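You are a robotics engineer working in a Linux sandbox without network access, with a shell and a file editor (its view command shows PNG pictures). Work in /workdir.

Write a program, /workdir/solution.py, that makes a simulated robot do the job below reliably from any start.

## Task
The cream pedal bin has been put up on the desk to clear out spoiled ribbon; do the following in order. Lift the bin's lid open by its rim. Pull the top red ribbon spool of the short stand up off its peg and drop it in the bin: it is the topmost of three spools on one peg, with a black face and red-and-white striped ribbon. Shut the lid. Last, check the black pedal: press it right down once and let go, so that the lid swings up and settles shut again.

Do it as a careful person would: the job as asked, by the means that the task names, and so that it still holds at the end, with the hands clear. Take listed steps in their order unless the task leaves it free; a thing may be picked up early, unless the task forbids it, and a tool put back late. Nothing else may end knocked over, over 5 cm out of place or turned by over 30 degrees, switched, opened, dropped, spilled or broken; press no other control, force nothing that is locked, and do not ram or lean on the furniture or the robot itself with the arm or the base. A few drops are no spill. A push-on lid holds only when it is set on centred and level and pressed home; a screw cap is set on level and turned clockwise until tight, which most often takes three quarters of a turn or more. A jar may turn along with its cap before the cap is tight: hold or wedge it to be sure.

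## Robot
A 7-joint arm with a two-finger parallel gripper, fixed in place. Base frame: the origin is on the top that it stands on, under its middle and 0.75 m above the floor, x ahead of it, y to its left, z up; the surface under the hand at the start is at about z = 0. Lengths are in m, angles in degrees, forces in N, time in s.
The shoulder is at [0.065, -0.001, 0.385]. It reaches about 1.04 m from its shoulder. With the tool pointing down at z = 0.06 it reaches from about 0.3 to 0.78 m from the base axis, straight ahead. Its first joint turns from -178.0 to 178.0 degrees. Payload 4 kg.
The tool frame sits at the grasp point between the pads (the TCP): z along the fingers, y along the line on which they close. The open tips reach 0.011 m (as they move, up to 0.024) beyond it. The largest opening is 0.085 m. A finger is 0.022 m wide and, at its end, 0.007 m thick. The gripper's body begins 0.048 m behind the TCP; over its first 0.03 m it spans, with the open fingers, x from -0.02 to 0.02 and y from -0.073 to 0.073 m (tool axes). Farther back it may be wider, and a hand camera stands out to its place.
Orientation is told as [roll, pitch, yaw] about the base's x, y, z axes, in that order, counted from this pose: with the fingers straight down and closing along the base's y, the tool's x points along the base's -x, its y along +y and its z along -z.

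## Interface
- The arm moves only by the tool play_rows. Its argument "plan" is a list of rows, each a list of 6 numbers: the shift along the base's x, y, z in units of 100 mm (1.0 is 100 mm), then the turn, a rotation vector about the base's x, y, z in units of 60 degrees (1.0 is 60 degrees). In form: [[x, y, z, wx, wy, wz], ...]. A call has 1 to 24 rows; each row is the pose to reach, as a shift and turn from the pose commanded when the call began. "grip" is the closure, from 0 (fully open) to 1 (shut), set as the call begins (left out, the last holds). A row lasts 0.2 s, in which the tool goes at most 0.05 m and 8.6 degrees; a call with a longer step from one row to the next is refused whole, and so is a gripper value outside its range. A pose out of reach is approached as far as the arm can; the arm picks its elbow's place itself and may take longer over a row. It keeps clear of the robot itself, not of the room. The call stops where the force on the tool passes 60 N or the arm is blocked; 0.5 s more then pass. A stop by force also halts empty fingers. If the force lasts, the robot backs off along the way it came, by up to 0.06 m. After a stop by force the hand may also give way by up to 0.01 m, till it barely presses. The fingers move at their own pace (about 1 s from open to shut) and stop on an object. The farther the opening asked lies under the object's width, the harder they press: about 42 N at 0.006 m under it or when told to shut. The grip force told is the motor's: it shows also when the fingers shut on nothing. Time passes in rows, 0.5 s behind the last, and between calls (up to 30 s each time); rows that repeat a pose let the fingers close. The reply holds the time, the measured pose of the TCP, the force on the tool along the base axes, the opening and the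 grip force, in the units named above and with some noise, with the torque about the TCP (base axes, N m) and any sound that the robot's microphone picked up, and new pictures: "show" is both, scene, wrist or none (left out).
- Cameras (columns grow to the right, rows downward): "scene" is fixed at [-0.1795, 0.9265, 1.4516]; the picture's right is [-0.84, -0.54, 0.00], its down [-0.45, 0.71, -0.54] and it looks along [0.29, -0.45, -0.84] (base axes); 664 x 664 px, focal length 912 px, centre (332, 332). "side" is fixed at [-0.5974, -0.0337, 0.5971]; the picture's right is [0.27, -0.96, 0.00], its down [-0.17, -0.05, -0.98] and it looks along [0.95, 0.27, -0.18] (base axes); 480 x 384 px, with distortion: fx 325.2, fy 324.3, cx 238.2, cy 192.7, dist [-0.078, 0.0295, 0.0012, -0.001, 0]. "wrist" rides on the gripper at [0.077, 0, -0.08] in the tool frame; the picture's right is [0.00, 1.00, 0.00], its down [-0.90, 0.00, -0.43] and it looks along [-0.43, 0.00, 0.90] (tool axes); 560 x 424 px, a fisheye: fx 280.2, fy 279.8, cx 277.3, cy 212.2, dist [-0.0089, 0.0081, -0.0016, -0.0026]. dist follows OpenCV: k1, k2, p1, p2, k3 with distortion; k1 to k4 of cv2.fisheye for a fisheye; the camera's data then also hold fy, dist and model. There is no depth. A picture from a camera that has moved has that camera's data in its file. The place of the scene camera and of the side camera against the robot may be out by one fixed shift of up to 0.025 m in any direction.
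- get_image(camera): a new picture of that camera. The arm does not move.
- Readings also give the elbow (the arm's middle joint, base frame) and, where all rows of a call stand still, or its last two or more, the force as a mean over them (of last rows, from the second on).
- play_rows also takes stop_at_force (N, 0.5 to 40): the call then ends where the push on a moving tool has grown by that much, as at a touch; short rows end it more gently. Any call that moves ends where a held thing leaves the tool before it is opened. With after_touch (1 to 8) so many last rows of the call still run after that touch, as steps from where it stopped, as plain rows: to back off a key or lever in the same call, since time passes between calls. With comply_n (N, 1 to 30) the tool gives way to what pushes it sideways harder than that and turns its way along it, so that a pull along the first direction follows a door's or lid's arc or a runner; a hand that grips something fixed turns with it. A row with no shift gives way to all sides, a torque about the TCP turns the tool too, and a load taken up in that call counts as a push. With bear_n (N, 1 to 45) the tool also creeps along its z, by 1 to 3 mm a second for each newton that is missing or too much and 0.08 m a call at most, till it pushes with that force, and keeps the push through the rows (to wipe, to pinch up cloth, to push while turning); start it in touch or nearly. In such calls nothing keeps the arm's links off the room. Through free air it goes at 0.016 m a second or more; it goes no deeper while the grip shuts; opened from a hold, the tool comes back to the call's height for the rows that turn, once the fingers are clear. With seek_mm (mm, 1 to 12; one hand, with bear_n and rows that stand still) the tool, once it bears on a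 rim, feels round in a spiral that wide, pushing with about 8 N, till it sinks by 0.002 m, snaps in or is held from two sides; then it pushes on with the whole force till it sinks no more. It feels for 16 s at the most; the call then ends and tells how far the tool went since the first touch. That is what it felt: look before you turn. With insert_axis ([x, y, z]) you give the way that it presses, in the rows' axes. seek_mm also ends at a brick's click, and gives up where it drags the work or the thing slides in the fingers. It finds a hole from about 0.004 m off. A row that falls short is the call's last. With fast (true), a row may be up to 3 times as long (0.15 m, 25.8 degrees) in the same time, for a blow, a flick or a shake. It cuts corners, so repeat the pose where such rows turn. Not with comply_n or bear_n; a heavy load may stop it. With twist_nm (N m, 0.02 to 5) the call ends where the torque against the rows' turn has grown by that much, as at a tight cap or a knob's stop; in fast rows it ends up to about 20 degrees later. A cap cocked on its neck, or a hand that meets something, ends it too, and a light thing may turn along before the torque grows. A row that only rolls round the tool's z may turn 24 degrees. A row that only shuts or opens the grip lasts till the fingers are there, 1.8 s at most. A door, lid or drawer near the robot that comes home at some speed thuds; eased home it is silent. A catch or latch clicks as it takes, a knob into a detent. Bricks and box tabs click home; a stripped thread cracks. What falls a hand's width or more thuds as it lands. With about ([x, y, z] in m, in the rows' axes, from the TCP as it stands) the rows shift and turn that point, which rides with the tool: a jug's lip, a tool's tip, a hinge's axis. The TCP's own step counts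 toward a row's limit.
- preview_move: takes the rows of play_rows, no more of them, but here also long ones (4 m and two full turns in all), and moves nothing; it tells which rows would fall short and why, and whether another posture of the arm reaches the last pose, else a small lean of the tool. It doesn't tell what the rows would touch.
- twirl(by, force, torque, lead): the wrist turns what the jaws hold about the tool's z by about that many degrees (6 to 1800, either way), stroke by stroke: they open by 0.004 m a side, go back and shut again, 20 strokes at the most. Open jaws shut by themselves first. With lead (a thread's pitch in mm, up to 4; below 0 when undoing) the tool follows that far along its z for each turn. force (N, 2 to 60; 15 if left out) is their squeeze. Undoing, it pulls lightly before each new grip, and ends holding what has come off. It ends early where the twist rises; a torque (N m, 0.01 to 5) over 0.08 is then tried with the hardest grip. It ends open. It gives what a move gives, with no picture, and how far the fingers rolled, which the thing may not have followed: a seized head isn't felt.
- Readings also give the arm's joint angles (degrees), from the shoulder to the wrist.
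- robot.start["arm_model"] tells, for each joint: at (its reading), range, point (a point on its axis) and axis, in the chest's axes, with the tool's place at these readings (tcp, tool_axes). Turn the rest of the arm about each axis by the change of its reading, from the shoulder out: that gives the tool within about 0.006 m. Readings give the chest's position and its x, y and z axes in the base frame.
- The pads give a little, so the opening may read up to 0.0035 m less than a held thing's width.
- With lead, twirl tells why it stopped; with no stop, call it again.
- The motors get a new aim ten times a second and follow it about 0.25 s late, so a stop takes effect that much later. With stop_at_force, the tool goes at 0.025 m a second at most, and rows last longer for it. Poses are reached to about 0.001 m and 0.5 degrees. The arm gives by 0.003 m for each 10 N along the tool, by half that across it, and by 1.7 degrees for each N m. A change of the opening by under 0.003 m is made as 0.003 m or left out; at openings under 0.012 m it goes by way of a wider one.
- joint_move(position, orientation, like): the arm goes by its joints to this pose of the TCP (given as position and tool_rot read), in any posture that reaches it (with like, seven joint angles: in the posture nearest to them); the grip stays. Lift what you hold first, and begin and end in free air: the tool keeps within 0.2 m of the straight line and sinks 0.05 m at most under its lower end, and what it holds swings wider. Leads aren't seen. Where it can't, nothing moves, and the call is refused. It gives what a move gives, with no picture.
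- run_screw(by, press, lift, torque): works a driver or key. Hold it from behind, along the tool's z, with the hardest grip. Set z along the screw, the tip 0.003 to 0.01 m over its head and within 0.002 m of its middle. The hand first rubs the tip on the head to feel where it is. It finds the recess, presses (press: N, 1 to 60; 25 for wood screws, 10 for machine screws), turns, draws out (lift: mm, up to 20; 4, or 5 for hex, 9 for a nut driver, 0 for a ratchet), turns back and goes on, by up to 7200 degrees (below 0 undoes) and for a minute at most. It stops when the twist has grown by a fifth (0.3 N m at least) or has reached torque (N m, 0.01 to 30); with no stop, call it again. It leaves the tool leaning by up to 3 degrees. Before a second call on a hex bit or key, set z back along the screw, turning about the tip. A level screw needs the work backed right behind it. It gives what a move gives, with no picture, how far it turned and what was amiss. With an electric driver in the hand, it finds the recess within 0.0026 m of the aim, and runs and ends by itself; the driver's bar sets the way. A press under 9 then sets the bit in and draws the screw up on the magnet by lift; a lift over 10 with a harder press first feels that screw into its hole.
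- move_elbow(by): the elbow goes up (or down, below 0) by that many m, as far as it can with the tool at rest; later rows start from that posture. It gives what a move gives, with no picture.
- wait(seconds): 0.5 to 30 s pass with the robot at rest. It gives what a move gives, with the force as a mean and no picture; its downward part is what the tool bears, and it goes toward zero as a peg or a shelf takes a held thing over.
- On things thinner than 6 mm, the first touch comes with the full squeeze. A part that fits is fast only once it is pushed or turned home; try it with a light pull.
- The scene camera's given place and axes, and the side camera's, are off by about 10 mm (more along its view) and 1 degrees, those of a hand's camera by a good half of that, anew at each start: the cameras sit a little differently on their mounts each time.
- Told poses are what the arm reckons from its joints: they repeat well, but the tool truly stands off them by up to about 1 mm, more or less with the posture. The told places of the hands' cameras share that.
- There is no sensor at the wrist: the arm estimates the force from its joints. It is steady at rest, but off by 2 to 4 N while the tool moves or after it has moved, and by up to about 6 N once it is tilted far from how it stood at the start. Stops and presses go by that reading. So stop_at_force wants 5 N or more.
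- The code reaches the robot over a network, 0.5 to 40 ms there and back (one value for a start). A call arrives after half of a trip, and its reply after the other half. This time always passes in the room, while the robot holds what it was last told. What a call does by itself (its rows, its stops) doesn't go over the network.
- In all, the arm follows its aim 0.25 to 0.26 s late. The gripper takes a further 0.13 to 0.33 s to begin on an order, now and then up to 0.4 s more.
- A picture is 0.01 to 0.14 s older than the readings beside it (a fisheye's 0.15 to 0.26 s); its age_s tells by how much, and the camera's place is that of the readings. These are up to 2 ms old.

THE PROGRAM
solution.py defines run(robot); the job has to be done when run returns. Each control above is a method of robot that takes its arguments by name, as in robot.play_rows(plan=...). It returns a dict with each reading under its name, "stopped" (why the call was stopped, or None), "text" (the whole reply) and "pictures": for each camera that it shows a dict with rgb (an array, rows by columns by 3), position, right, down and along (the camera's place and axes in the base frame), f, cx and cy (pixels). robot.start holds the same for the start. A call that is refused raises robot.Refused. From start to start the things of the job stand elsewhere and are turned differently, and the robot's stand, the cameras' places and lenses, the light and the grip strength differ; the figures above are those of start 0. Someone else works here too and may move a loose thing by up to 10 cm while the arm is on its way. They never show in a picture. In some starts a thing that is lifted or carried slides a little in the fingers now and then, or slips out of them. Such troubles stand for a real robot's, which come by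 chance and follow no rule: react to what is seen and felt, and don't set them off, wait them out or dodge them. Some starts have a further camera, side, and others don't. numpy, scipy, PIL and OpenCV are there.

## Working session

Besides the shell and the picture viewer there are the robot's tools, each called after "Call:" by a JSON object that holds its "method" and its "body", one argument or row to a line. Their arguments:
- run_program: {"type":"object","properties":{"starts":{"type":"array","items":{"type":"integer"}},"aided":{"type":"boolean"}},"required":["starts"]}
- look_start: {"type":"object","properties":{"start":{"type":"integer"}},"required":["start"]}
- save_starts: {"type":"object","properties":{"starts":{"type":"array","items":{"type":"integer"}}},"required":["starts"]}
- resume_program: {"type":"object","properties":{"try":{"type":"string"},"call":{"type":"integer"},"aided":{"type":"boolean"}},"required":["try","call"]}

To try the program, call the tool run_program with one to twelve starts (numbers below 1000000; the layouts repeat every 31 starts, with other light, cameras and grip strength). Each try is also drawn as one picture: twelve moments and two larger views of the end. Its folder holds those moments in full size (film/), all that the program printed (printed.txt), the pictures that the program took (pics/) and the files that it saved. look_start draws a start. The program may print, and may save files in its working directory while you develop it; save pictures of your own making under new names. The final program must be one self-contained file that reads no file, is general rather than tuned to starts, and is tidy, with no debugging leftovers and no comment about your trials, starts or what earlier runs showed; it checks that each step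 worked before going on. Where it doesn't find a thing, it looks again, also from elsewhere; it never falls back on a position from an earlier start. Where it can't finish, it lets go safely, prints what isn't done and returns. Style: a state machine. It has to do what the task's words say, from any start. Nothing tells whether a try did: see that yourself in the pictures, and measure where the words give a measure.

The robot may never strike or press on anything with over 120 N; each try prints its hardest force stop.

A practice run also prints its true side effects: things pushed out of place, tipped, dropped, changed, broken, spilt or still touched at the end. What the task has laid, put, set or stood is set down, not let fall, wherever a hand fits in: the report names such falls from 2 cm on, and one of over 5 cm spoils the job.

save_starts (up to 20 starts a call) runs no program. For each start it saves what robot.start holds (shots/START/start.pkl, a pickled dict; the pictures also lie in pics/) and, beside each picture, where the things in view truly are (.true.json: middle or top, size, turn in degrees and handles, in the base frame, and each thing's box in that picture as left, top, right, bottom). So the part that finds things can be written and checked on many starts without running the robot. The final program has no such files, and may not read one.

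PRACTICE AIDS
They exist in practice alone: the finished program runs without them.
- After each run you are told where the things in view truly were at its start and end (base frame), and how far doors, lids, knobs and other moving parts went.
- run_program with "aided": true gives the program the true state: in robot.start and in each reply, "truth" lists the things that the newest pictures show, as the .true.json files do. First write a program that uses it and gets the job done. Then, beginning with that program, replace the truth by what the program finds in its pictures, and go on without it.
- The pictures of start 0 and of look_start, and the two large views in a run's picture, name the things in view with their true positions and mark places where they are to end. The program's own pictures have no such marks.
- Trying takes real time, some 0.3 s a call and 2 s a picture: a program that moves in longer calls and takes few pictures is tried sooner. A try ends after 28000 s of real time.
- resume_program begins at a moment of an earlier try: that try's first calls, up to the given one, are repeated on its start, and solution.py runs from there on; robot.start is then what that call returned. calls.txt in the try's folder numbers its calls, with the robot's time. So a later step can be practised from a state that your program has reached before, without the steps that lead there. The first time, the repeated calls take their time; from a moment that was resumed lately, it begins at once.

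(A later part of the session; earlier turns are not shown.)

Call:
{"method": "run_program", "body": {
  "starts": [2,5,8,12,17,3,16,9],
  "aided": true
}}

```text
start 2: the program ran to its end; ended at 69 s after 47 calls; force stops 0; side effects: none; picture: runs/012_start2/film.png
truly, at the start (base frame, m): pedal bin lid middle [0.192, 0.576, 0.363], turned to -0.0 degrees (shut 0.0, open 94.0); ribbon spool middle [0.606, -0.034, 0.071], turned -135.0 degrees; pedal bin middle [0.192, 0.575, 0.173], turned 134.0 degrees; pedal middle [0.3, 0.679, 0.039], turned to -0.0 degrees (shut 0.0, open 6.0); cradle jaw middle [0.689, 0.015, 0.397], slid to -0.0 (shut 0.0, open 0.022); bow sticker middle [0.382, 0.113, 0.176], turned -135.0 degrees; yellow backing card middle [0.455, 0.098, 0.176], turned -135.0 degrees; sticker pouch middle [0.475, 0.109, 0.176], turned -135.0 degrees; phone cradle middle [0.698, -0.048, 0.395], turned to 17.0 degrees (shut -90.0, open 90.0); phone holder boom middle [0.515, -0.317, 0.399], turned to 0.0 degrees (shut 0.0, open 75.0); tissue-wrapped parcel middle [0.513, 0.142, 0.134], turned -140.0 degrees; thank-you card middle [0.567, 0.19, 0.177], turned -135.0 degrees; care card middle [0.564, 0.195, 0.176], turned -135.0 degrees; gift note card middle [0.57, 0.196, 0.176], turned -135.0 degrees; red gift box middle [0.516, 0.138, 0.131], turned -140.0 degrees; rope handle middle [0.724, 0.072, 0.222], turned to -0.0 degrees (shut 0.0, open 178.0)
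truly, at the end (base frame, m): pedal bin lid middle [0.192, 0.576, 0.363], turned to -0.0 degrees (shut 0.0, open 94.0); ribbon spool middle [0.606, -0.034, 0.071], turned -135.0 degrees; pedal bin middle [0.192, 0.575, 0.173], turned 134.0 degrees; pedal middle [0.3, 0.679, 0.039], turned to -0.0 degrees (shut 0.0, open 6.0); cradle jaw middle [0.689, 0.015, 0.397], slid to -0.0 (shut 0.0, open 0.022); phone cradle middle [0.698, -0.048, 0.395], turned to 17.0 degrees (shut -90.0, open 90.0); sticker pouch middle [0.475, 0.109, 0.176], turned -135.0 degrees; yellow backing card middle [0.455, 0.098, 0.176], turned -135.0 degrees; bow sticker middle [0.382, 0.113, 0.176], turned -135.0 degrees; thank-you card middle [0.567, 0.19, 0.177], turned -135.0 degrees; care card middle [0.564, 0.195, 0.176], turned -135.0 degrees; gift note card middle [0.57, 0.196, 0.176], turned -135.0 degrees; tissue-wrapped parcel middle [0.513, 0.142, 0.134], turned -140.0 degrees; rope handle middle [0.724, 0.072, 0.222], turned to -0.0 degrees (shut 0.0, open 178.0); red gift box middle [0.516, 0.138, 0.131], turned -140.0 degrees; pink box's lid middle [0.53, 0.161, 0.073], turned -82.0 degrees
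truly, parts that move: pedal bin lid turns from 0 (shut) to 94 (open) degrees: -0 at the start, -0 to -0 on the way, -0 at the end; pedal turns from 0 (shut) to 6 (open) degrees: -0 at the start, -0 to -0 on the way, -0 at the end; cradle jaw slides from 0 (shut) to 22 (open) mm: -0 at the start, -0 to -0 on the way, -0 at the end; phone cradle turns from -90 (shut) to 90 (open) degrees: 17 at the start, 17 to 17 on the way, 17 at the end; phone holder boom turns from 0 (shut) to 75 (open) degrees: 0 at the start, 0 to 0 on the way, 0 at the end; rope handle turns from 0 (shut) to 178 (open) degrees: -0 at the start, -0 to -0 on the way, -0 at the end
[ 0.15 -0.33  0.61] 2 [-103.   18.  -56.   71.   16.   98. -151.] 7.2
[ 0.27 -0.25  0.61] 1 [ -49.   -1.  -19.   89.   15.   81. -121.] 12.7
[ 0.35 -0.13  0.59] 1 [ 10. -14.   0. 112.  33.  77. -74.] 17.9
[0.36 0.03 0.61] 1 [ 32. -29.   2. 122.  34.  61. -29.] 22.0
[0.35 0.14 0.61] 1 [ 54. -26.  24. 112.   4.  64.  13.] 26.0
[0.25 0.27 0.61] 1 [ 54. -27.  12. 125. -13.  37.  51.] 29.8
[0.45 0.55 0.61] 1 [ 43.  30.   1.  58. -34.  76.  21.] 35.3
[0.3  0.67 0.6 ] 1 [64. 42. -2. 31. -6. 90. 29.] 38.6
[0.17 0.72 0.57] 1 [82. 48. -7. 21. 13. 99.  3.] 42.0
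[ 0.49 -0.18  0.58] 2 [ 14.   4.  29.  92.   5.  69. -41.] 51.5
[ 0.42 -0.04  0.56] 1 [  16.    7.    9.   87.   15.   73. -160.] 60.8
[0.51 0.12 0.58] 1 [ 29.   6.  -4.  94.  26.  69. -60.] 69.1

start 5: the program ran to its end; ended at 65 s after 44 calls; force stops 0; side effects: none; picture: runs/012_start5/film.png
truly, at the start (base frame, m): pedal bin lid middle [0.483, 0.302, 0.363], turned to -0.0 degrees (shut 0.0, open 94.0); ribbon spool middle [0.354, -0.403, 0.071], turned -180.0 degrees; pedal bin middle [0.483, 0.303, 0.173], turned 2.0 degrees; pedal middle [0.49, 0.153, 0.039], turned to -0.0 degrees (shut 0.0, open 6.0); bow sticker middle [0.3, -0.14, 0.176], turned 180.0 degrees; sticker pouch middle [0.363, -0.209, 0.176], turned 180.0 degrees; yellow backing card middle [0.341, -0.203, 0.176], turned 180.0 degrees; care card middle [0.487, -0.21, 0.176], turned 180.0 degrees; thank-you card middle [0.485, -0.217, 0.177], turned 180.0 degrees; gift note card middle [0.492, -0.215, 0.176], turned 180.0 degrees; cradle jaw middle [0.448, -0.427, 0.397], slid to -0.0 (shut 0.0, open 0.022); tissue-wrapped parcel middle [0.414, -0.212, 0.134], turned 175.0 degrees; red gift box middle [0.413, -0.217, 0.131], turned 175.0 degrees; phone cradle middle [0.41, -0.478, 0.395], turned to 17.0 degrees (shut -90.0, open 90.0); pink box's lid middle [0.438, -0.211, 0.073], turned -127.0 degrees
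truly, at the end (base frame, m): pedal bin lid middle [0.483, 0.302, 0.363], turned to -0.0 degrees (shut 0.0, open 94.0); ribbon spool middle [0.354, -0.403, 0.071], turned -180.0 degrees; pedal bin middle [0.483, 0.303, 0.173], turned 2.0 degrees; pedal middle [0.49, 0.153, 0.039], turned to -0.0 degrees (shut 0.0, open 6.0); cradle jaw middle [0.448, -0.427, 0.397], slid to -0.0 (shut 0.0, open 0.022); phone cradle middle [0.41, -0.478, 0.395], turned to 17.0 degrees (shut -90.0, open 90.0); yellow backing card middle [0.341, -0.203, 0.176], turned 180.0 degrees; sticker pouch middle [0.363, -0.209, 0.176], turned 180.0 degrees; bow sticker middle [0.3, -0.14, 0.176], turned 180.0 degrees; thank-you card middle [0.485, -0.217, 0.177], turned 180.0 degrees; rope handle middle [0.513, -0.411, 0.222], turned to -0.0 degrees (shut 0.0, open 178.0); care card middle [0.487, -0.21, 0.176], turned 180.0 degrees; gift note card middle [0.492, -0.215, 0.176], turned 180.0 degrees; tissue-wrapped parcel middle [0.414, -0.212, 0.134], turned 175.0 degrees; phone holder boom middle [0.09, -0.538, 0.399], turned to 0.0 degrees (shut 0.0, open 75.0); red gift box middle [0.413, -0.217, 0.131], turned 175.0 degrees
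truly, parts that move: pedal bin lid turns from 0 (shut) to 94 (open) degrees: -0 at the start, -0 to -0 on the way, -0 at the end; pedal turns from 0 (shut) to 6 (open) degrees: -0 at the start, -0 to -0 on the way, -0 at the end; cradle jaw slides from 0 (shut) to 22 (open) mm: -0 at the start, -0 to -0 on the way, -0 at the end; phone cradle turns from -90 (shut) to 90 (open) degrees: 17 at the start, 17 to 17 on the way, 17 at the end; phone holder boom turns from 0 (shut) to 75 (open) degrees: 0 at the start, 0 to 0 on the way, 0 at the end; top right drawer of the white chest slides from 0 (shut) to 204 (open) mm: 0 at the start, 0 to 0 on the way, 0 at the end; third-row right drawer of the white chest slides from 0 (shut) to 204 (open) mm: 0 at the start, 0 to 0 on the way, 0 at the end; second-row right drawer of the white chest slides from 0 (shut) to 204 (open) mm: 0 at the start, 0 to 0 on the way, 0 at the end
[ 0.15 -0.34  0.6 ] 1 [ -48.   14.   24.   72.    1.   94. -149.] 3.6
[ 0.24 -0.29  0.62] 1 [ -35.    2.   10.   81.    3.   89. -115.] 7.3
[ 0.3  -0.22  0.61] 1 [  4. -20.  17. 108.  21.  73. -66.] 11.6
[ 0.35 -0.13  0.61] 1 [ 11. -35.  16. 127.  27.  42. -28.] 15.4
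[ 0.37 -0.05  0.59] 1 [ 26. -30.  29. 116.   6.  62.  11.] 19.3
[0.37 0.04 0.6 ] 1 [ 55. -32.  46. 113.   3.  61.  50.] 23.1
[0.29 0.13 0.6 ] 1 [ 51. -41.  23. 130.  10.  40.  42.] 26.1
[0.49 0.04 0.6 ] 1 [  6.  -3.   7.  95. -19.  72.  -9.] 31.3
[0.66 0.15 0.61] 1 [  7.  35.  -4.  36. -13. 108.  -4.] 36.5
[ 0.18 -0.46  0.57] 2 [-67.  11.  11.  78. -17.  83. -57.] 44.1
[ 0.23 -0.26  0.57] 1 [ -44.   11.   15.   80.   -8.   94. -150.] 51.3
[ 0.41 -0.22  0.56] 1 [-38.   2.  -6.  92.  15.  77.  42.] 65.0

start 8: the program crashed; ended at 29 s after 19 calls; force stops 0; side effects: none; picture: runs/012_start8/film.png
truly, at the start (base frame, m): pedal bin lid middle [0.227, 0.607, 0.363], turned to -0.0 degrees (shut 0.0, open 94.0); ribbon spool middle [0.606, -0.034, 0.071], turned -135.0 degrees; pedal bin middle [0.228, 0.607, 0.173], turned -140.0 degrees; pedal middle [0.131, 0.721, 0.039], turned to -0.0 degrees (shut 0.0, open 6.0); bow sticker middle [0.382, 0.113, 0.176], turned -135.0 degrees; cradle jaw middle [0.689, 0.015, 0.397], slid to -0.0 (shut 0.0, open 0.022); yellow backing card middle [0.455, 0.098, 0.176], turned -135.0 degrees; sticker pouch middle [0.475, 0.109, 0.176], turned -135.0 degrees; phone cradle middle [0.698, -0.048, 0.395], turned to 17.0 degrees (shut -90.0, open 90.0); phone holder boom middle [0.515, -0.317, 0.399], turned to 0.0 degrees (shut 0.0, open 75.0); tissue-wrapped parcel middle [0.513, 0.142, 0.134], turned -140.0 degrees; thank-you card middle [0.567, 0.19, 0.177], turned -135.0 degrees; care card middle [0.564, 0.195, 0.176], turned -135.0 degrees; gift note card middle [0.57, 0.196, 0.176], turned -135.0 degrees; red gift box middle [0.516, 0.138, 0.131], turned -140.0 degrees; rope handle middle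 [0.724, 0.072, 0.222], turned to -0.0 degrees (shut 0.0, open 178.0)
truly, at the end (base frame, m): pedal bin lid middle [0.227, 0.607, 0.363], turned to -0.0 degrees (shut 0.0, open 94.0); ribbon spool middle [0.606, -0.034, 0.071], turned -135.0 degrees; pedal bin middle [0.228, 0.607, 0.173], turned -140.0 degrees; pedal middle [0.131, 0.721, 0.039], turned to -0.0 degrees (shut 0.0, open 6.0); bow sticker middle [0.382, 0.113, 0.176], turned -135.0 degrees; sticker pouch middle [0.475, 0.109, 0.176], turned -135.0 degrees; yellow backing card middle [0.455, 0.098, 0.176], turned -135.0 degrees; care card middle [0.564, 0.195, 0.176], turned -135.0 degrees; thank-you card middle [0.567, 0.19, 0.177], turned -135.0 degrees; gift note card middle [0.57, 0.196, 0.176], turned -135.0 degrees; tissue-wrapped parcel middle [0.513, 0.142, 0.134], turned -140.0 degrees
truly, parts that move: pedal bin lid turns from 0 (shut) to 94 (open) degrees: -0 at the start, -0 to -0 on the way, -0 at the end; pedal turns from 0 (shut) to 6 (open) degrees: -0 at the start, -0 to -0 on the way, -0 at the end; cradle jaw slides from 0 (shut) to 22 (open) mm: -0 at the start, -0 to -0 on the way, -0 at the end; phone cradle turns from -90 (shut) to 90 (open) degrees: 17 at the start, 17 to 17 on the way, 17 at the end; phone holder boom turns from 0 (shut) to 75 (open) degrees: 0 at the start, 0 to 0 on the way, 0 at the end; rope handle turns from 0 (shut) to 178 (open) degrees: -0 at the start, -0 to -0 on the way, -0 at the end
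[ 0.16 -0.34  0.62] 2 [ -80.   14.  -21.   67.    8.   99. -148.] 7.5
[ 0.28 -0.26  0.6 ] 1 [ -37.    2.  -13.   91.   20.   84. -116.] 12.3
[ 0.35 -0.13  0.59] 1 [ 10. -14.   1. 113.  33.  77. -73.] 16.5
[0.38 0.   0.6 ] 1 [ 13. -30.   1. 131.  26.  34. -29.] 20.6
[0.33 0.13 0.6 ] 1 [ 10. -31.  -7. 123. -13.  51.   7.] 24.5
[0.27 0.27 0.59] 1 [ 18. -25. -11. 126. -36.  44.  51.] 28.6
Traceback (most recent call last):
  File "solution.py", line 788, in run
    look(carried(B.pose,0.26*heading(a)+0.6*Z),carried(B.pose,[0.1,0,0.25]))
    ~~~~^^^^^^^^^^^^^^^^^^^^^^^^^^^^^^^^^^^^^^^^^^^^^^^^^^^^^^^^^^^^^^^^^^^^
  File "solution.py", line 782, in look
    w,c,r=pl.choose([LookWay(room,eye,target,roll)],d.posture); d.swing(r); d.wait(); v=d.view('wrist')
          ~~~~~~~~~^^^^^^^^^^^^^^^^^^^^^^^^^^^^^^^^^^^^^^^^^^^
  File "solution.py", line 488, in choose
    raise Setback("the arm finds no clear way to " + ways[0].purpose)
<run_path>.Setback: the arm finds no clear way to a place to look from

start 12: the program ran to its end; ended at 79 s after 50 calls; force stops 0; side effects: none; picture: runs/012_start12/film.png
truly, at the start (base frame, m): pedal bin lid middle [0.158, 0.517, 0.363], turned to -0.0 degrees (shut 0.0, open 94.0); ribbon spool middle [0.57, -0.07, 0.071], turned -135.0 degrees; pedal bin middle [0.157, 0.516, 0.173], turned 146.0 degrees; pedal middle [0.24, 0.641, 0.039], turned to -0.0 degrees (shut 0.0, open 6.0); cradle jaw middle [0.654, -0.02, 0.397], slid to -0.0 (shut 0.0, open 0.022); bow sticker middle [0.347, 0.078, 0.176], turned -135.0 degrees; yellow backing card middle [0.42, 0.062, 0.176], turned -135.0 degrees; phone cradle middle [0.663, -0.084, 0.395], turned to 17.0 degrees (shut -90.0, open 90.0); sticker pouch middle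 [0.44, 0.073, 0.176], turned -135.0 degrees; thank-you card middle [0.532, 0.154, 0.177], turned -135.0 degrees; care card middle [0.528, 0.16, 0.176], turned -135.0 degrees; gift note card middle [0.535, 0.16, 0.176], turned -135.0 degrees; tissue-wrapped parcel middle [0.478, 0.107, 0.134], turned -140.0 degrees; phone holder boom middle [0.48, -0.352, 0.399], turned to 0.0 degrees (shut 0.0, open 75.0); red gift box middle [0.481, 0.103, 0.131], turned -140.0 degrees; rope handle middle [0.689, 0.037, 0.222], turned to -0.0 degrees (shut 0.0, open 178.0)
truly, at the end (base frame, m): pedal bin lid middle [0.158, 0.517, 0.363], turned to -0.0 degrees (shut 0.0, open 94.0); ribbon spool middle [0.57, -0.07, 0.071], turned -135.0 degrees; pedal bin middle [0.157, 0.516, 0.173], turned 146.0 degrees; pedal middle [0.24, 0.641, 0.039], turned to -0.0 degrees (shut 0.0, open 6.0); cradle jaw middle [0.654, -0.02, 0.397], slid to -0.0 (shut 0.0, open 0.022); phone cradle middle [0.663, -0.084, 0.395], turned to 17.0 degrees (shut -90.0, open 90.0); sticker pouch middle [0.44, 0.073, 0.176], turned -135.0 degrees; yellow backing card middle [0.42, 0.062, 0.176], turned -135.0 degrees; rope handle middle [0.689, 0.037, 0.222], turned to -0.0 degrees (shut 0.0, open 178.0); thank-you card middle [0.532, 0.154, 0.177], turned -135.0 degrees; care card middle [0.528, 0.16, 0.176], turned -135.0 degrees; gift note card middle [0.535, 0.16, 0.176], turned -135.0 degrees; bow sticker middle [0.347, 0.078, 0.176], turned -135.0 degrees; tissue-wrapped parcel middle [0.478, 0.107, 0.134], turned -140.0 degrees; red gift box middle [0.481, 0.103, 0.131], turned -140.0 degrees; phone holder boom middle [0.48, -0.352, 0.399], turned to 0.0 degrees (shut 0.0, open 75.0)
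truly, parts that move: pedal bin lid turns from 0 (shut) to 94 (open) degrees: -0 at the start, -0 to -0 on the way, -0 at the end; pedal turns from 0 (shut) to 6 (open) degrees: -0 at the start, -0 to -0 on the way, -0 at the end; cradle jaw slides from 0 (shut) to 22 (open) mm: -0 at the start, -0 to -0 on the way, -0 at the end; phone cradle turns from -90 (shut) to 90 (open) degrees: 17 at the start, 17 to 17 on the way, 17 at the end; phone holder boom turns from 0 (shut) to 75 (open) degrees: 0 at the start, 0 to 0 on the way, 0 at the end; rope handle turns from 0 (shut) to 178 (open) degrees: -0 at the start, -0 to -0 on the way, -0 at the end; top right drawer of the white chest slides from 0 (shut) to 204 (open) mm: 0 at the start, 0 to 0 on the way, 0 at the end; third-row right drawer of the white chest slides from 0 (shut) to 204 (open) mm: 0 at the start, 0 to 0 on the way, 0 at the end
[ 0.16 -0.33  0.6 ] 2 [ -88.   12.  -44.   80.   24.   93. -137.] 6.6
[ 0.28 -0.28  0.6 ] 1 [ -68.    0.  -38.   92.   17.   75. -111.] 9.8
[ 0.35 -0.13  0.59] 2 [ 11. -13.  -0. 112.  32.  78. -74.] 18.8
[0.37 0.04 0.61] 1 [ 18. -27.   2. 119.   6.  54. -29.] 22.9
[0.34 0.18 0.61] 1 [ 29. -21.  -2. 109.   2.  66.   8.] 26.7
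[0.25 0.27 0.61] 1 [ 32. -25.  -0. 122. -29.  52.  51.] 30.7
[0.41 0.54 0.6 ] 1 [ 47.  31.  -1.  51. -25.  89.   3.] 36.4
[0.3  0.64 0.57] 1 [ 62.  39.  -5.  40. -14.  93.   1.] 39.0
[0.13 0.69 0.59] 1 [ 86.  44.  11.  23.   1. 100.  45.] 43.1
[ 0.44 -0.23  0.57] 3 [-14.   1.  16.  93. -14.  68. -48.] 56.7
[ 0.38 -0.04  0.56] 1 [   7.    7.    9.   85.    3.   80. -162.] 65.7
[0.49 0.12 0.57] 1 [ 12.   2. -10.  95.  27.  70.  23.] 79.0

start 17: the program ran to its end; ended at 63 s after 45 calls; force stops 0; side effects: none; picture: runs/012_start17/film.png
truly, at the start (base frame, m): pedal bin lid middle [0.202, 0.637, 0.363], turned to -0.0 degrees (shut 0.0, open 94.0); ribbon spool middle [0.535, -0.034, 0.071], turned -135.0 degrees; pedal bin middle [0.201, 0.638, 0.173], turned 53.0 degrees; pedal middle [0.321, 0.548, 0.039], turned to -0.0 degrees (shut 0.0, open 6.0); cradle jaw middle [0.619, 0.015, 0.397], slid to -0.0 (shut 0.0, open 0.022); phone cradle middle [0.627, -0.048, 0.395], turned to 17.0 degrees (shut -90.0, open 90.0); yellow backing card middle [0.385, 0.098, 0.176], turned -135.0 degrees; sticker pouch middle [0.404, 0.109, 0.176], turned -135.0 degrees; bow sticker middle [0.311, 0.113, 0.176], turned -135.0 degrees; phone holder boom middle [0.444, -0.317, 0.399], turned to 0.0 degrees (shut 0.0, open 75.0); thank-you card middle [0.496, 0.19, 0.177], turned -135.0 degrees; care card middle [0.493, 0.195, 0.176], turned -135.0 degrees; tissue-wrapped parcel middle [0.442, 0.142, 0.134], turned -140.0 degrees; gift note card middle [0.5, 0.196, 0.176], turned -135.0 degrees; rope handle middle [0.653, 0.072, 0.222], turned to -0.0 degrees (shut 0.0, open 178.0); red gift box middle [0.446, 0.138, 0.131], turned -140.0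 degrees
truly, at the end (base frame, m): pedal bin lid middle [0.202, 0.637, 0.363], turned to -0.0 degrees (shut 0.0, open 94.0); ribbon spool middle [0.535, -0.034, 0.071], turned -135.0 degrees; pedal bin middle [0.201, 0.638, 0.173], turned 53.0 degrees; pedal middle [0.321, 0.548, 0.039], turned to -0.0 degrees (shut 0.0, open 6.0); cradle jaw middle [0.619, 0.015, 0.397], slid to -0.0 (shut 0.0, open 0.022); phone cradle middle [0.627, -0.048, 0.395], turned to 17.0 degrees (shut -90.0, open 90.0); sticker pouch middle [0.404, 0.109, 0.176], turned -135.0 degrees; yellow backing card middle [0.385, 0.098, 0.176], turned -135.0 degrees; thank-you card middle [0.496, 0.19, 0.177], turned -135.0 degrees; care card middle [0.493, 0.195, 0.176], turned -135.0 degrees; gift note card middle [0.5, 0.196, 0.176], turned -135.0 degrees; bow sticker middle [0.311, 0.113, 0.176], turned -135.0 degrees; tissue-wrapped parcel middle [0.442, 0.142, 0.134], turned -140.0 degrees; rope handle middle [0.653, 0.072, 0.222], turned to -0.0 degrees (shut 0.0, open 178.0); red gift box middle [0.446, 0.138, 0.131], turned -140.0 degrees; pink box's lid middle [0.459, 0.161, 0.073], turned -82.0 degrees
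truly, parts that move: pedal bin lid turns from 0 (shut) to 94 (open) degrees: -0 at the start, -0 to -0 on the way, -0 at the end; pedal turns from 0 (shut) to 6 (open) degrees: -0 at the start, -0 to -0 on the way, -0 at the end; cradle jaw slides from 0 (shut) to 22 (open) mm: -0 at the start, -0 to -0 on the way, -0 at the end; phone cradle turns from -90 (shut) to 90 (open) degrees: 17 at the start, 17 to 17 on the way, 17 at the end; phone holder boom turns from 0 (shut) to 75 (open) degrees: 0 at the start, 0 to 0 on the way, 0 at the end; rope handle turns from 0 (shut) to 178 (open) degrees: -0 at the start, -0 to -0 on the way, -0 at the end
[ 0.16 -0.33  0.61] 3 [ -96.   19.  -55.   73.   26.  101. -150.] 8.1
[ 0.27 -0.26  0.6 ] 1 [ -47.   -0.  -22.   93.   23.   79. -123.] 13.1
[ 0.35 -0.13  0.59] 1 [ 11. -14.  -0. 112.  33.  78. -74.] 18.2
[0.35 0.03 0.61] 1 [ 19. -30.  -2. 121.  16.  55. -30.] 22.3
[0.35 0.17 0.61] 1 [ 33. -21.   4. 111.   3.  63.  13.] 26.4
[0.24 0.28 0.59] 1 [ 36. -22.   0. 118. -22.  57.  49.] 30.1
[0.21 0.38 0.6 ] 1 [ 57. -14.   2. 119. -24.  34.  51.] 33.2
[0.4  0.48 0.61] 1 [ 45.  20.   2.  69. -25.  78.  17.] 37.3
[0.38 0.62 0.57] 1 [ 61.  42.  23.  36. -42. 100.   2.] 40.7
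[ 0.43 -0.2   0.55] 2 [ 18.   8.  48.  87. -10.  88. -42.] 47.7
[ 0.34 -0.02  0.56] 1 [  28.   -4.   17.   96.    8.   76. -150.] 56.5
[0.45 0.14 0.58] 1 [ 42.   3.  -1.  96.  27.  77. -73.] 63.0

start 3: the program ran to its end; ended at 62 s after 44 calls; force stops 0; side effects: none; picture: runs/012_start3/film.png
truly, at the start (base frame, m): pedal bin lid middle [0.243, 0.59, 0.363], turned to -0.0 degrees (shut 0.0, open 94.0); ribbon spool middle [0.606, -0.034, 0.071], turned -135.0 degrees; pedal bin middle [0.244, 0.59, 0.173], turned -45.0 degrees; pedal middle [0.138, 0.484, 0.039], turned to -0.0 degrees (shut 0.0, open 6.0); cradle jaw middle [0.689, 0.015, 0.397], slid to -0.0 (shut 0.0, open 0.022); bow sticker middle [0.382, 0.113, 0.176], turned -135.0 degrees; yellow backing card middle [0.455, 0.098, 0.176], turned -135.0 degrees; phone cradle middle [0.698, -0.048, 0.395], turned to 17.0 degrees (shut -90.0, open 90.0); sticker pouch middle [0.475, 0.109, 0.176], turned -135.0 degrees; phone holder boom middle [0.515, -0.317, 0.399], turned to 0.0 degrees (shut 0.0, open 75.0); tissue-wrapped parcel middle [0.513, 0.142, 0.134], turned -140.0 degrees; thank-you card middle [0.567, 0.19, 0.177], turned -135.0 degrees; care card middle [0.564, 0.195, 0.176], turned -135.0 degrees; gift note card middle [0.57, 0.196, 0.176], turned -135.0 degrees; red gift box middle [0.516, 0.138, 0.131], turned -140.0 degrees; rope handle middle [0.724, 0.072, 0.222], turned to -0.0 degrees (shut 0.0, open 178.0)
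truly, at the end (base frame, m): pedal bin lid middle [0.243, 0.59, 0.363], turned to -0.0 degrees (shut 0.0, open 94.0); ribbon spool middle [0.606, -0.034, 0.071], turned -135.0 degrees; pedal bin middle [0.244, 0.59, 0.173], turned -45.0 degrees; pedal middle [0.138, 0.484, 0.039], turned to -0.0 degrees (shut 0.0, open 6.0); cradle jaw middle [0.689, 0.015, 0.397], slid to -0.0 (shut 0.0, open 0.022); phone cradle middle [0.698, -0.048, 0.395], turned to 17.0 degrees (shut -90.0, open 90.0); yellow backing card middle [0.455, 0.098, 0.176], turned -135.0 degrees; sticker pouch middle [0.475, 0.109, 0.176], turned -135.0 degrees; bow sticker middle [0.382, 0.113, 0.176], turned -135.0 degrees; thank-you card middle [0.567, 0.19, 0.177], turned -135.0 degrees; care card middle [0.564, 0.195, 0.176], turned -135.0 degrees; gift note card middle [0.57, 0.196, 0.176], turned -135.0 degrees; rope handle middle [0.724, 0.072, 0.222], turned to -0.0 degrees (shut 0.0, open 178.0); tissue-wrapped parcel middle [0.513, 0.142, 0.134], turned -140.0 degrees; red gift box middle [0.516, 0.138, 0.131], turned -140.0 degrees; phone holder boom middle [0.515, -0.317, 0.399], turned to 0.0 degrees (shut 0.0, open 75.0)
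truly, parts that move: pedal bin lid turns from 0 (shut) to 94 (open) degrees: -0 at the start, -0 to -0 on the way, -0 at the end; pedal turns from 0 (shut) to 6 (open) degrees: -0 at the start, -0 to -0 on the way, -0 at the end; cradle jaw slides from 0 (shut) to 22 (open) mm: -0 at the start, -0 to -0 on the way, -0 at the end; phone cradle turns from -90 (shut) to 90 (open) degrees: 17 at the start, 17 to 17 on the way, 17 at the end; phone holder boom turns from 0 (shut) to 75 (open) degrees: 0 at the start, 0 to 0 on the way, 0 at the end; rope handle turns from 0 (shut) to 178 (open) degrees: -0 at the start, -0 to -0 on the way, -0 at the end
[ 0.15 -0.34  0.6 ] 3 [ -50.   14.   22.   72.    1.   94. -149.] 9.9
[ 0.27 -0.26  0.6 ] 1 [ -27.   -2.    2.   91.   14.   79. -120.] 13.2
[ 0.34 -0.13  0.63] 1 [  3. -16.  -5. 109.  32.  79. -70.] 17.6
[ 0.37 -0.01  0.6 ] 1 [ 40. -31.  16. 120.  25.  61. -33.] 21.4
[0.33 0.11 0.6 ] 1 [ 39. -26.  17. 112.  -0.  70.  15.] 25.7
[0.28 0.25 0.59] 1 [ 30. -26.   1. 127. -29.  41.  51.] 29.4
[0.02 0.58 0.62] 1 [ 72.  34. -42.  41.  28. 103.  52.] 35.8
[0.06 0.4  0.6 ] 1 [ 64.  29. -48.  56.  26. 106. 134.] 42.4
[0.27 0.34 0.6 ] 1 [ 29.  23.  -4.  77. -35. 101. 128.] 48.1
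[ 0.47 -0.2   0.59] 1 [-47.   3.   1. 100. -34.  64.  72.] 55.2
[ 0.43 -0.03  0.58] 1 [-36.   1.  -8.  95. -18.  79.  88.] 58.0
[0.51 0.11 0.58] 1 [ 5.  5.  1. 89. -6. 71. 49.] 61.9

start 16: the program crashed; ended at 30 s after 22 calls; force stops 0; side effects: none; picture: runs/012_start16/film.png
truly, at the start (base frame, m): pedal bin lid middle [0.31, 0.669, 0.363], turned to -0.0 degrees (shut 0.0, open 94.0); ribbon spool middle [0.606, -0.034, 0.071], turned -135.0 degrees; pedal bin middle [0.31, 0.668, 0.173], turned -146.0 degrees; pedal middle [0.226, 0.792, 0.039], turned to -0.0 degrees (shut 0.0, open 6.0); bow sticker middle [0.382, 0.113, 0.176], turned -135.0 degrees; cradle jaw middle [0.689, 0.015, 0.397], slid to -0.0 (shut 0.0, open 0.022); yellow backing card middle [0.455, 0.098, 0.176], turned -135.0 degrees; sticker pouch middle [0.475, 0.109, 0.176], turned -135.0 degrees; phone cradle middle [0.698, -0.048, 0.395], turned to 17.0 degrees (shut -90.0, open 90.0); phone holder boom middle [0.515, -0.317, 0.399], turned to 0.0 degrees (shut 0.0, open 75.0); tissue-wrapped parcel middle [0.513, 0.142, 0.134], turned -140.0 degrees; thank-you card middle [0.567, 0.19, 0.177], turned -135.0 degrees; care card middle [0.564, 0.195, 0.176], turned -135.0 degrees; gift note card middle [0.57, 0.196, 0.176], turned -135.0 degrees; red gift box middle [0.516, 0.138, 0.131], turned -140.0 degrees; rope handle middle [0.724, 0.072, 0.222], turned to -0.0 degrees (shut 0.0, open 178.0)
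truly, at the end (base frame, m): pedal bin lid middle [0.31, 0.669, 0.363], turned to -0.0 degrees (shut 0.0, open 94.0); ribbon spool middle [0.606, -0.034, 0.071], turned -135.0 degrees; pedal bin middle [0.31, 0.668, 0.173], turned -146.0 degrees; pedal middle [0.226, 0.792, 0.039], turned to -0.0 degrees (shut 0.0, open 6.0); bow sticker middle [0.382, 0.113, 0.176], turned -135.0 degrees; sticker pouch middle [0.475, 0.109, 0.176], turned -135.0 degrees; yellow backing card middle [0.455, 0.098, 0.176], turned -135.0 degrees; care card middle [0.564, 0.195, 0.176], turned -135.0 degrees; thank-you card middle [0.567, 0.19, 0.177], turned -135.0 degrees; gift note card middle [0.57, 0.196, 0.176], turned -135.0 degrees; tissue-wrapped parcel middle [0.513, 0.142, 0.134], turned -140.0 degrees
truly, parts that move: pedal bin lid turns from 0 (shut) to 94 (open) degrees: -0 at the start, -0 to -0 on the way, -0 at the end; pedal turns from 0 (shut) to 6 (open) degrees: -0 at the start, -0 to -0 on the way, -0 at the end; cradle jaw slides from 0 (shut) to 22 (open) mm: -0 at the start, -0 to -0 on the way, -0 at the end; phone cradle turns from -90 (shut) to 90 (open) degrees: 17 at the start, 17 to 17 on the way, 17 at the end; phone holder boom turns from 0 (shut) to 75 (open) degrees: 0 at the start, 0 to 0 on the way, 0 at the end; rope handle turns from 0 (shut) to 178 (open) degrees: -0 at the start, -0 to -0 on the way, -0 at the end
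[ 0.16 -0.34  0.61] 3 [ -95.   19.  -55.   73.   26.  101. -150.] 8.1
[ 0.26 -0.26  0.61] 1 [ -49.   -1.  -18.   89.   15.   81. -120.] 13.2
[ 0.34 -0.14  0.59] 1 [ 10. -15.   2. 113.  33.  76. -71.] 18.4
[ 0.36 -0.01  0.61] 1 [ 32. -32.  10. 121.  28.  60. -28.] 22.5
[0.35 0.13 0.61] 1 [ 14. -26.  -3. 116.  -8.  58.  14.] 26.4
[0.29 0.22 0.61] 1 [ 18. -29.  -0. 128. -42.  48.  52.] 30.2
Traceback (most recent call last):
  File "solution.py", line 788, in run
    look(carried(B.pose,0.26*heading(a)+0.6*Z),carried(B.pose,[0.1,0,0.25]))
    ~~~~^^^^^^^^^^^^^^^^^^^^^^^^^^^^^^^^^^^^^^^^^^^^^^^^^^^^^^^^^^^^^^^^^^^^
  File "solution.py", line 782, in look
    w,c,r=pl.choose([LookWay(room,eye,target,roll)],d.posture); d.swing(r); d.wait(); v=d.view('wrist')
          ~~~~~~~~~^^^^^^^^^^^^^^^^^^^^^^^^^^^^^^^^^^^^^^^^^^^
  File "solution.py", line 488, in choose
    raise Setback("the arm finds no clear way to " + ways[0].purpose)
<run_path>.Setback: the arm finds no clear way to a place to look from

start 9: the program ran to its end; ended at 83 s after 50 calls; force stops 0; side effects: none; picture: runs/012_start9/film.png
truly, at the start (base frame, m): pedal bin lid middle [0.51, 0.313, 0.363], turned to -0.0 degrees (shut 0.0, open 94.0); ribbon spool middle [0.354, -0.403, 0.071], turned -180.0 degrees; pedal bin middle [0.511, 0.313, 0.173], turned -86.0 degrees; pedal middle [0.361, 0.301, 0.039], turned to -0.0 degrees (shut 0.0, open 6.0); bow sticker middle [0.3, -0.14, 0.176], turned 180.0 degrees; sticker pouch middle [0.363, -0.209, 0.176], turned 180.0 degrees; yellow backing card middle [0.341, -0.203, 0.176], turned 180.0 degrees; care card middle [0.487, -0.21, 0.176], turned 180.0 degrees; thank-you card middle [0.485, -0.217, 0.177], turned 180.0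 degrees; gift note card middle [0.492, -0.215, 0.176], turned 180.0 degrees; tissue-wrapped parcel middle [0.414, -0.212, 0.134], turned 175.0 degrees; cradle jaw middle [0.448, -0.427, 0.397], slid to -0.0 (shut 0.0, open 0.022); red gift box middle [0.413, -0.217, 0.131], turned 175.0 degrees
truly, at the end (base frame, m): pedal bin lid middle [0.51, 0.313, 0.363], turned to -0.0 degrees (shut 0.0, open 94.0); ribbon spool middle [0.354, -0.403, 0.071], turned -180.0 degrees; pedal bin middle [0.511, 0.313, 0.173], turned -86.0 degrees; pedal middle [0.361, 0.301, 0.039], turned to -0.0 degrees (shut 0.0, open 6.0); cradle jaw middle [0.448, -0.427, 0.397], slid to -0.0 (shut 0.0, open 0.022); phone cradle middle [0.41, -0.478, 0.395], turned to 17.0 degrees (shut -90.0, open 90.0); yellow backing card middle [0.341, -0.203, 0.176], turned 180.0 degrees; sticker pouch middle [0.363, -0.209, 0.176], turned 180.0 degrees; bow sticker middle [0.3, -0.14, 0.176], turned 180.0 degrees; thank-you card middle [0.485, -0.217, 0.177], turned 180.0 degrees; care card middle [0.487, -0.21, 0.176], turned 180.0 degrees; gift note card middle [0.492, -0.215, 0.176], turned 180.0 degrees; rope handle middle [0.513, -0.411, 0.222], turned to -0.0 degrees (shut 0.0, open 178.0); tissue-wrapped parcel middle [0.414, -0.212, 0.134], turned 175.0 degrees; red gift box middle [0.413, -0.217, 0.131], turned 175.0 degrees; phone holder boom middle [0.09, -0.538, 0.399], turned to 0.0 degrees (shut 0.0, open 75.0)
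truly, parts that move: pedal bin lid turns from 0 (shut) to 94 (open) degrees: -0 at the start, -0 to -0 on the way, -0 at the end; pedal turns from 0 (shut) to 6 (open) degrees: -0 at the start, -0 to -0 on the way, -0 at the end; cradle jaw slides from 0 (shut) to 22 (open) mm: -0 at the start, -0 to -0 on the way, -0 at the end; phone cradle turns from -90 (shut) to 90 (open) degrees: 17 at the start, 17 to 17 on the way, 17 at the end; rope handle turns from 0 (shut) to 178 (open) degrees: -0 at the start, -0 to -0 on the way, -0 at the end; phone holder boom turns from 0 (shut) to 75 (open) degrees: 0 at the start, 0 to 0 on the way, 0 at the end; top right drawer of the white chest slides from 0 (shut) to 204 (open) mm: 0 at the start, 0 to 0 on the way, 0 at the end; second-row right drawer of the white chest slides from 0 (shut) to 204 (open) mm: 0 at the start, 0 to 0 on the way, 0 at the end
[ 0.16 -0.33  0.6 ] 1 [ -29.   21.   61.   70.  -14.   99. -146.] 6.8
[ 0.23 -0.29  0.6 ] 1 [ -20.   11.   30.   78.    8.   94. -134.] 10.0
[ 0.3  -0.22  0.6 ] 1 [  7. -22.  21. 110.  21.  68. -71.] 15.8
[ 0.37 -0.15  0.59] 1 [ -1. -25.   9. 123.  28.  48. -29.] 19.8
[ 0.37 -0.05  0.59] 1 [ 26. -30.  30. 116.   6.  62.  11.] 23.7
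[0.37 0.04 0.6 ] 1 [ 56. -32.  47. 113.   4.  61.  50.] 27.6
[0.35 0.49 0.6 ] 1 [ 64.  28.   1.  50.  12. 105.   3.] 33.0
[0.25 0.29 0.6 ] 1 [ 43.   7.  -6.  77.  -1.  86. 142.] 43.2
[0.35 0.1  0.6 ] 1 [  1.  18.   1.  76. -24. 108. 166.] 47.0
[ 0.16 -0.44  0.56] 1 [-76.   9.  -2.  83. -12.  75. -71.] 63.6
[ 0.22 -0.26  0.56] 1 [ -57.    0.  -10.   91.   -1.   79. -130.] 69.2
[ 0.42 -0.22  0.57] 1 [-51.   2. -11.  92.   2.  75.  53.] 82.5
```

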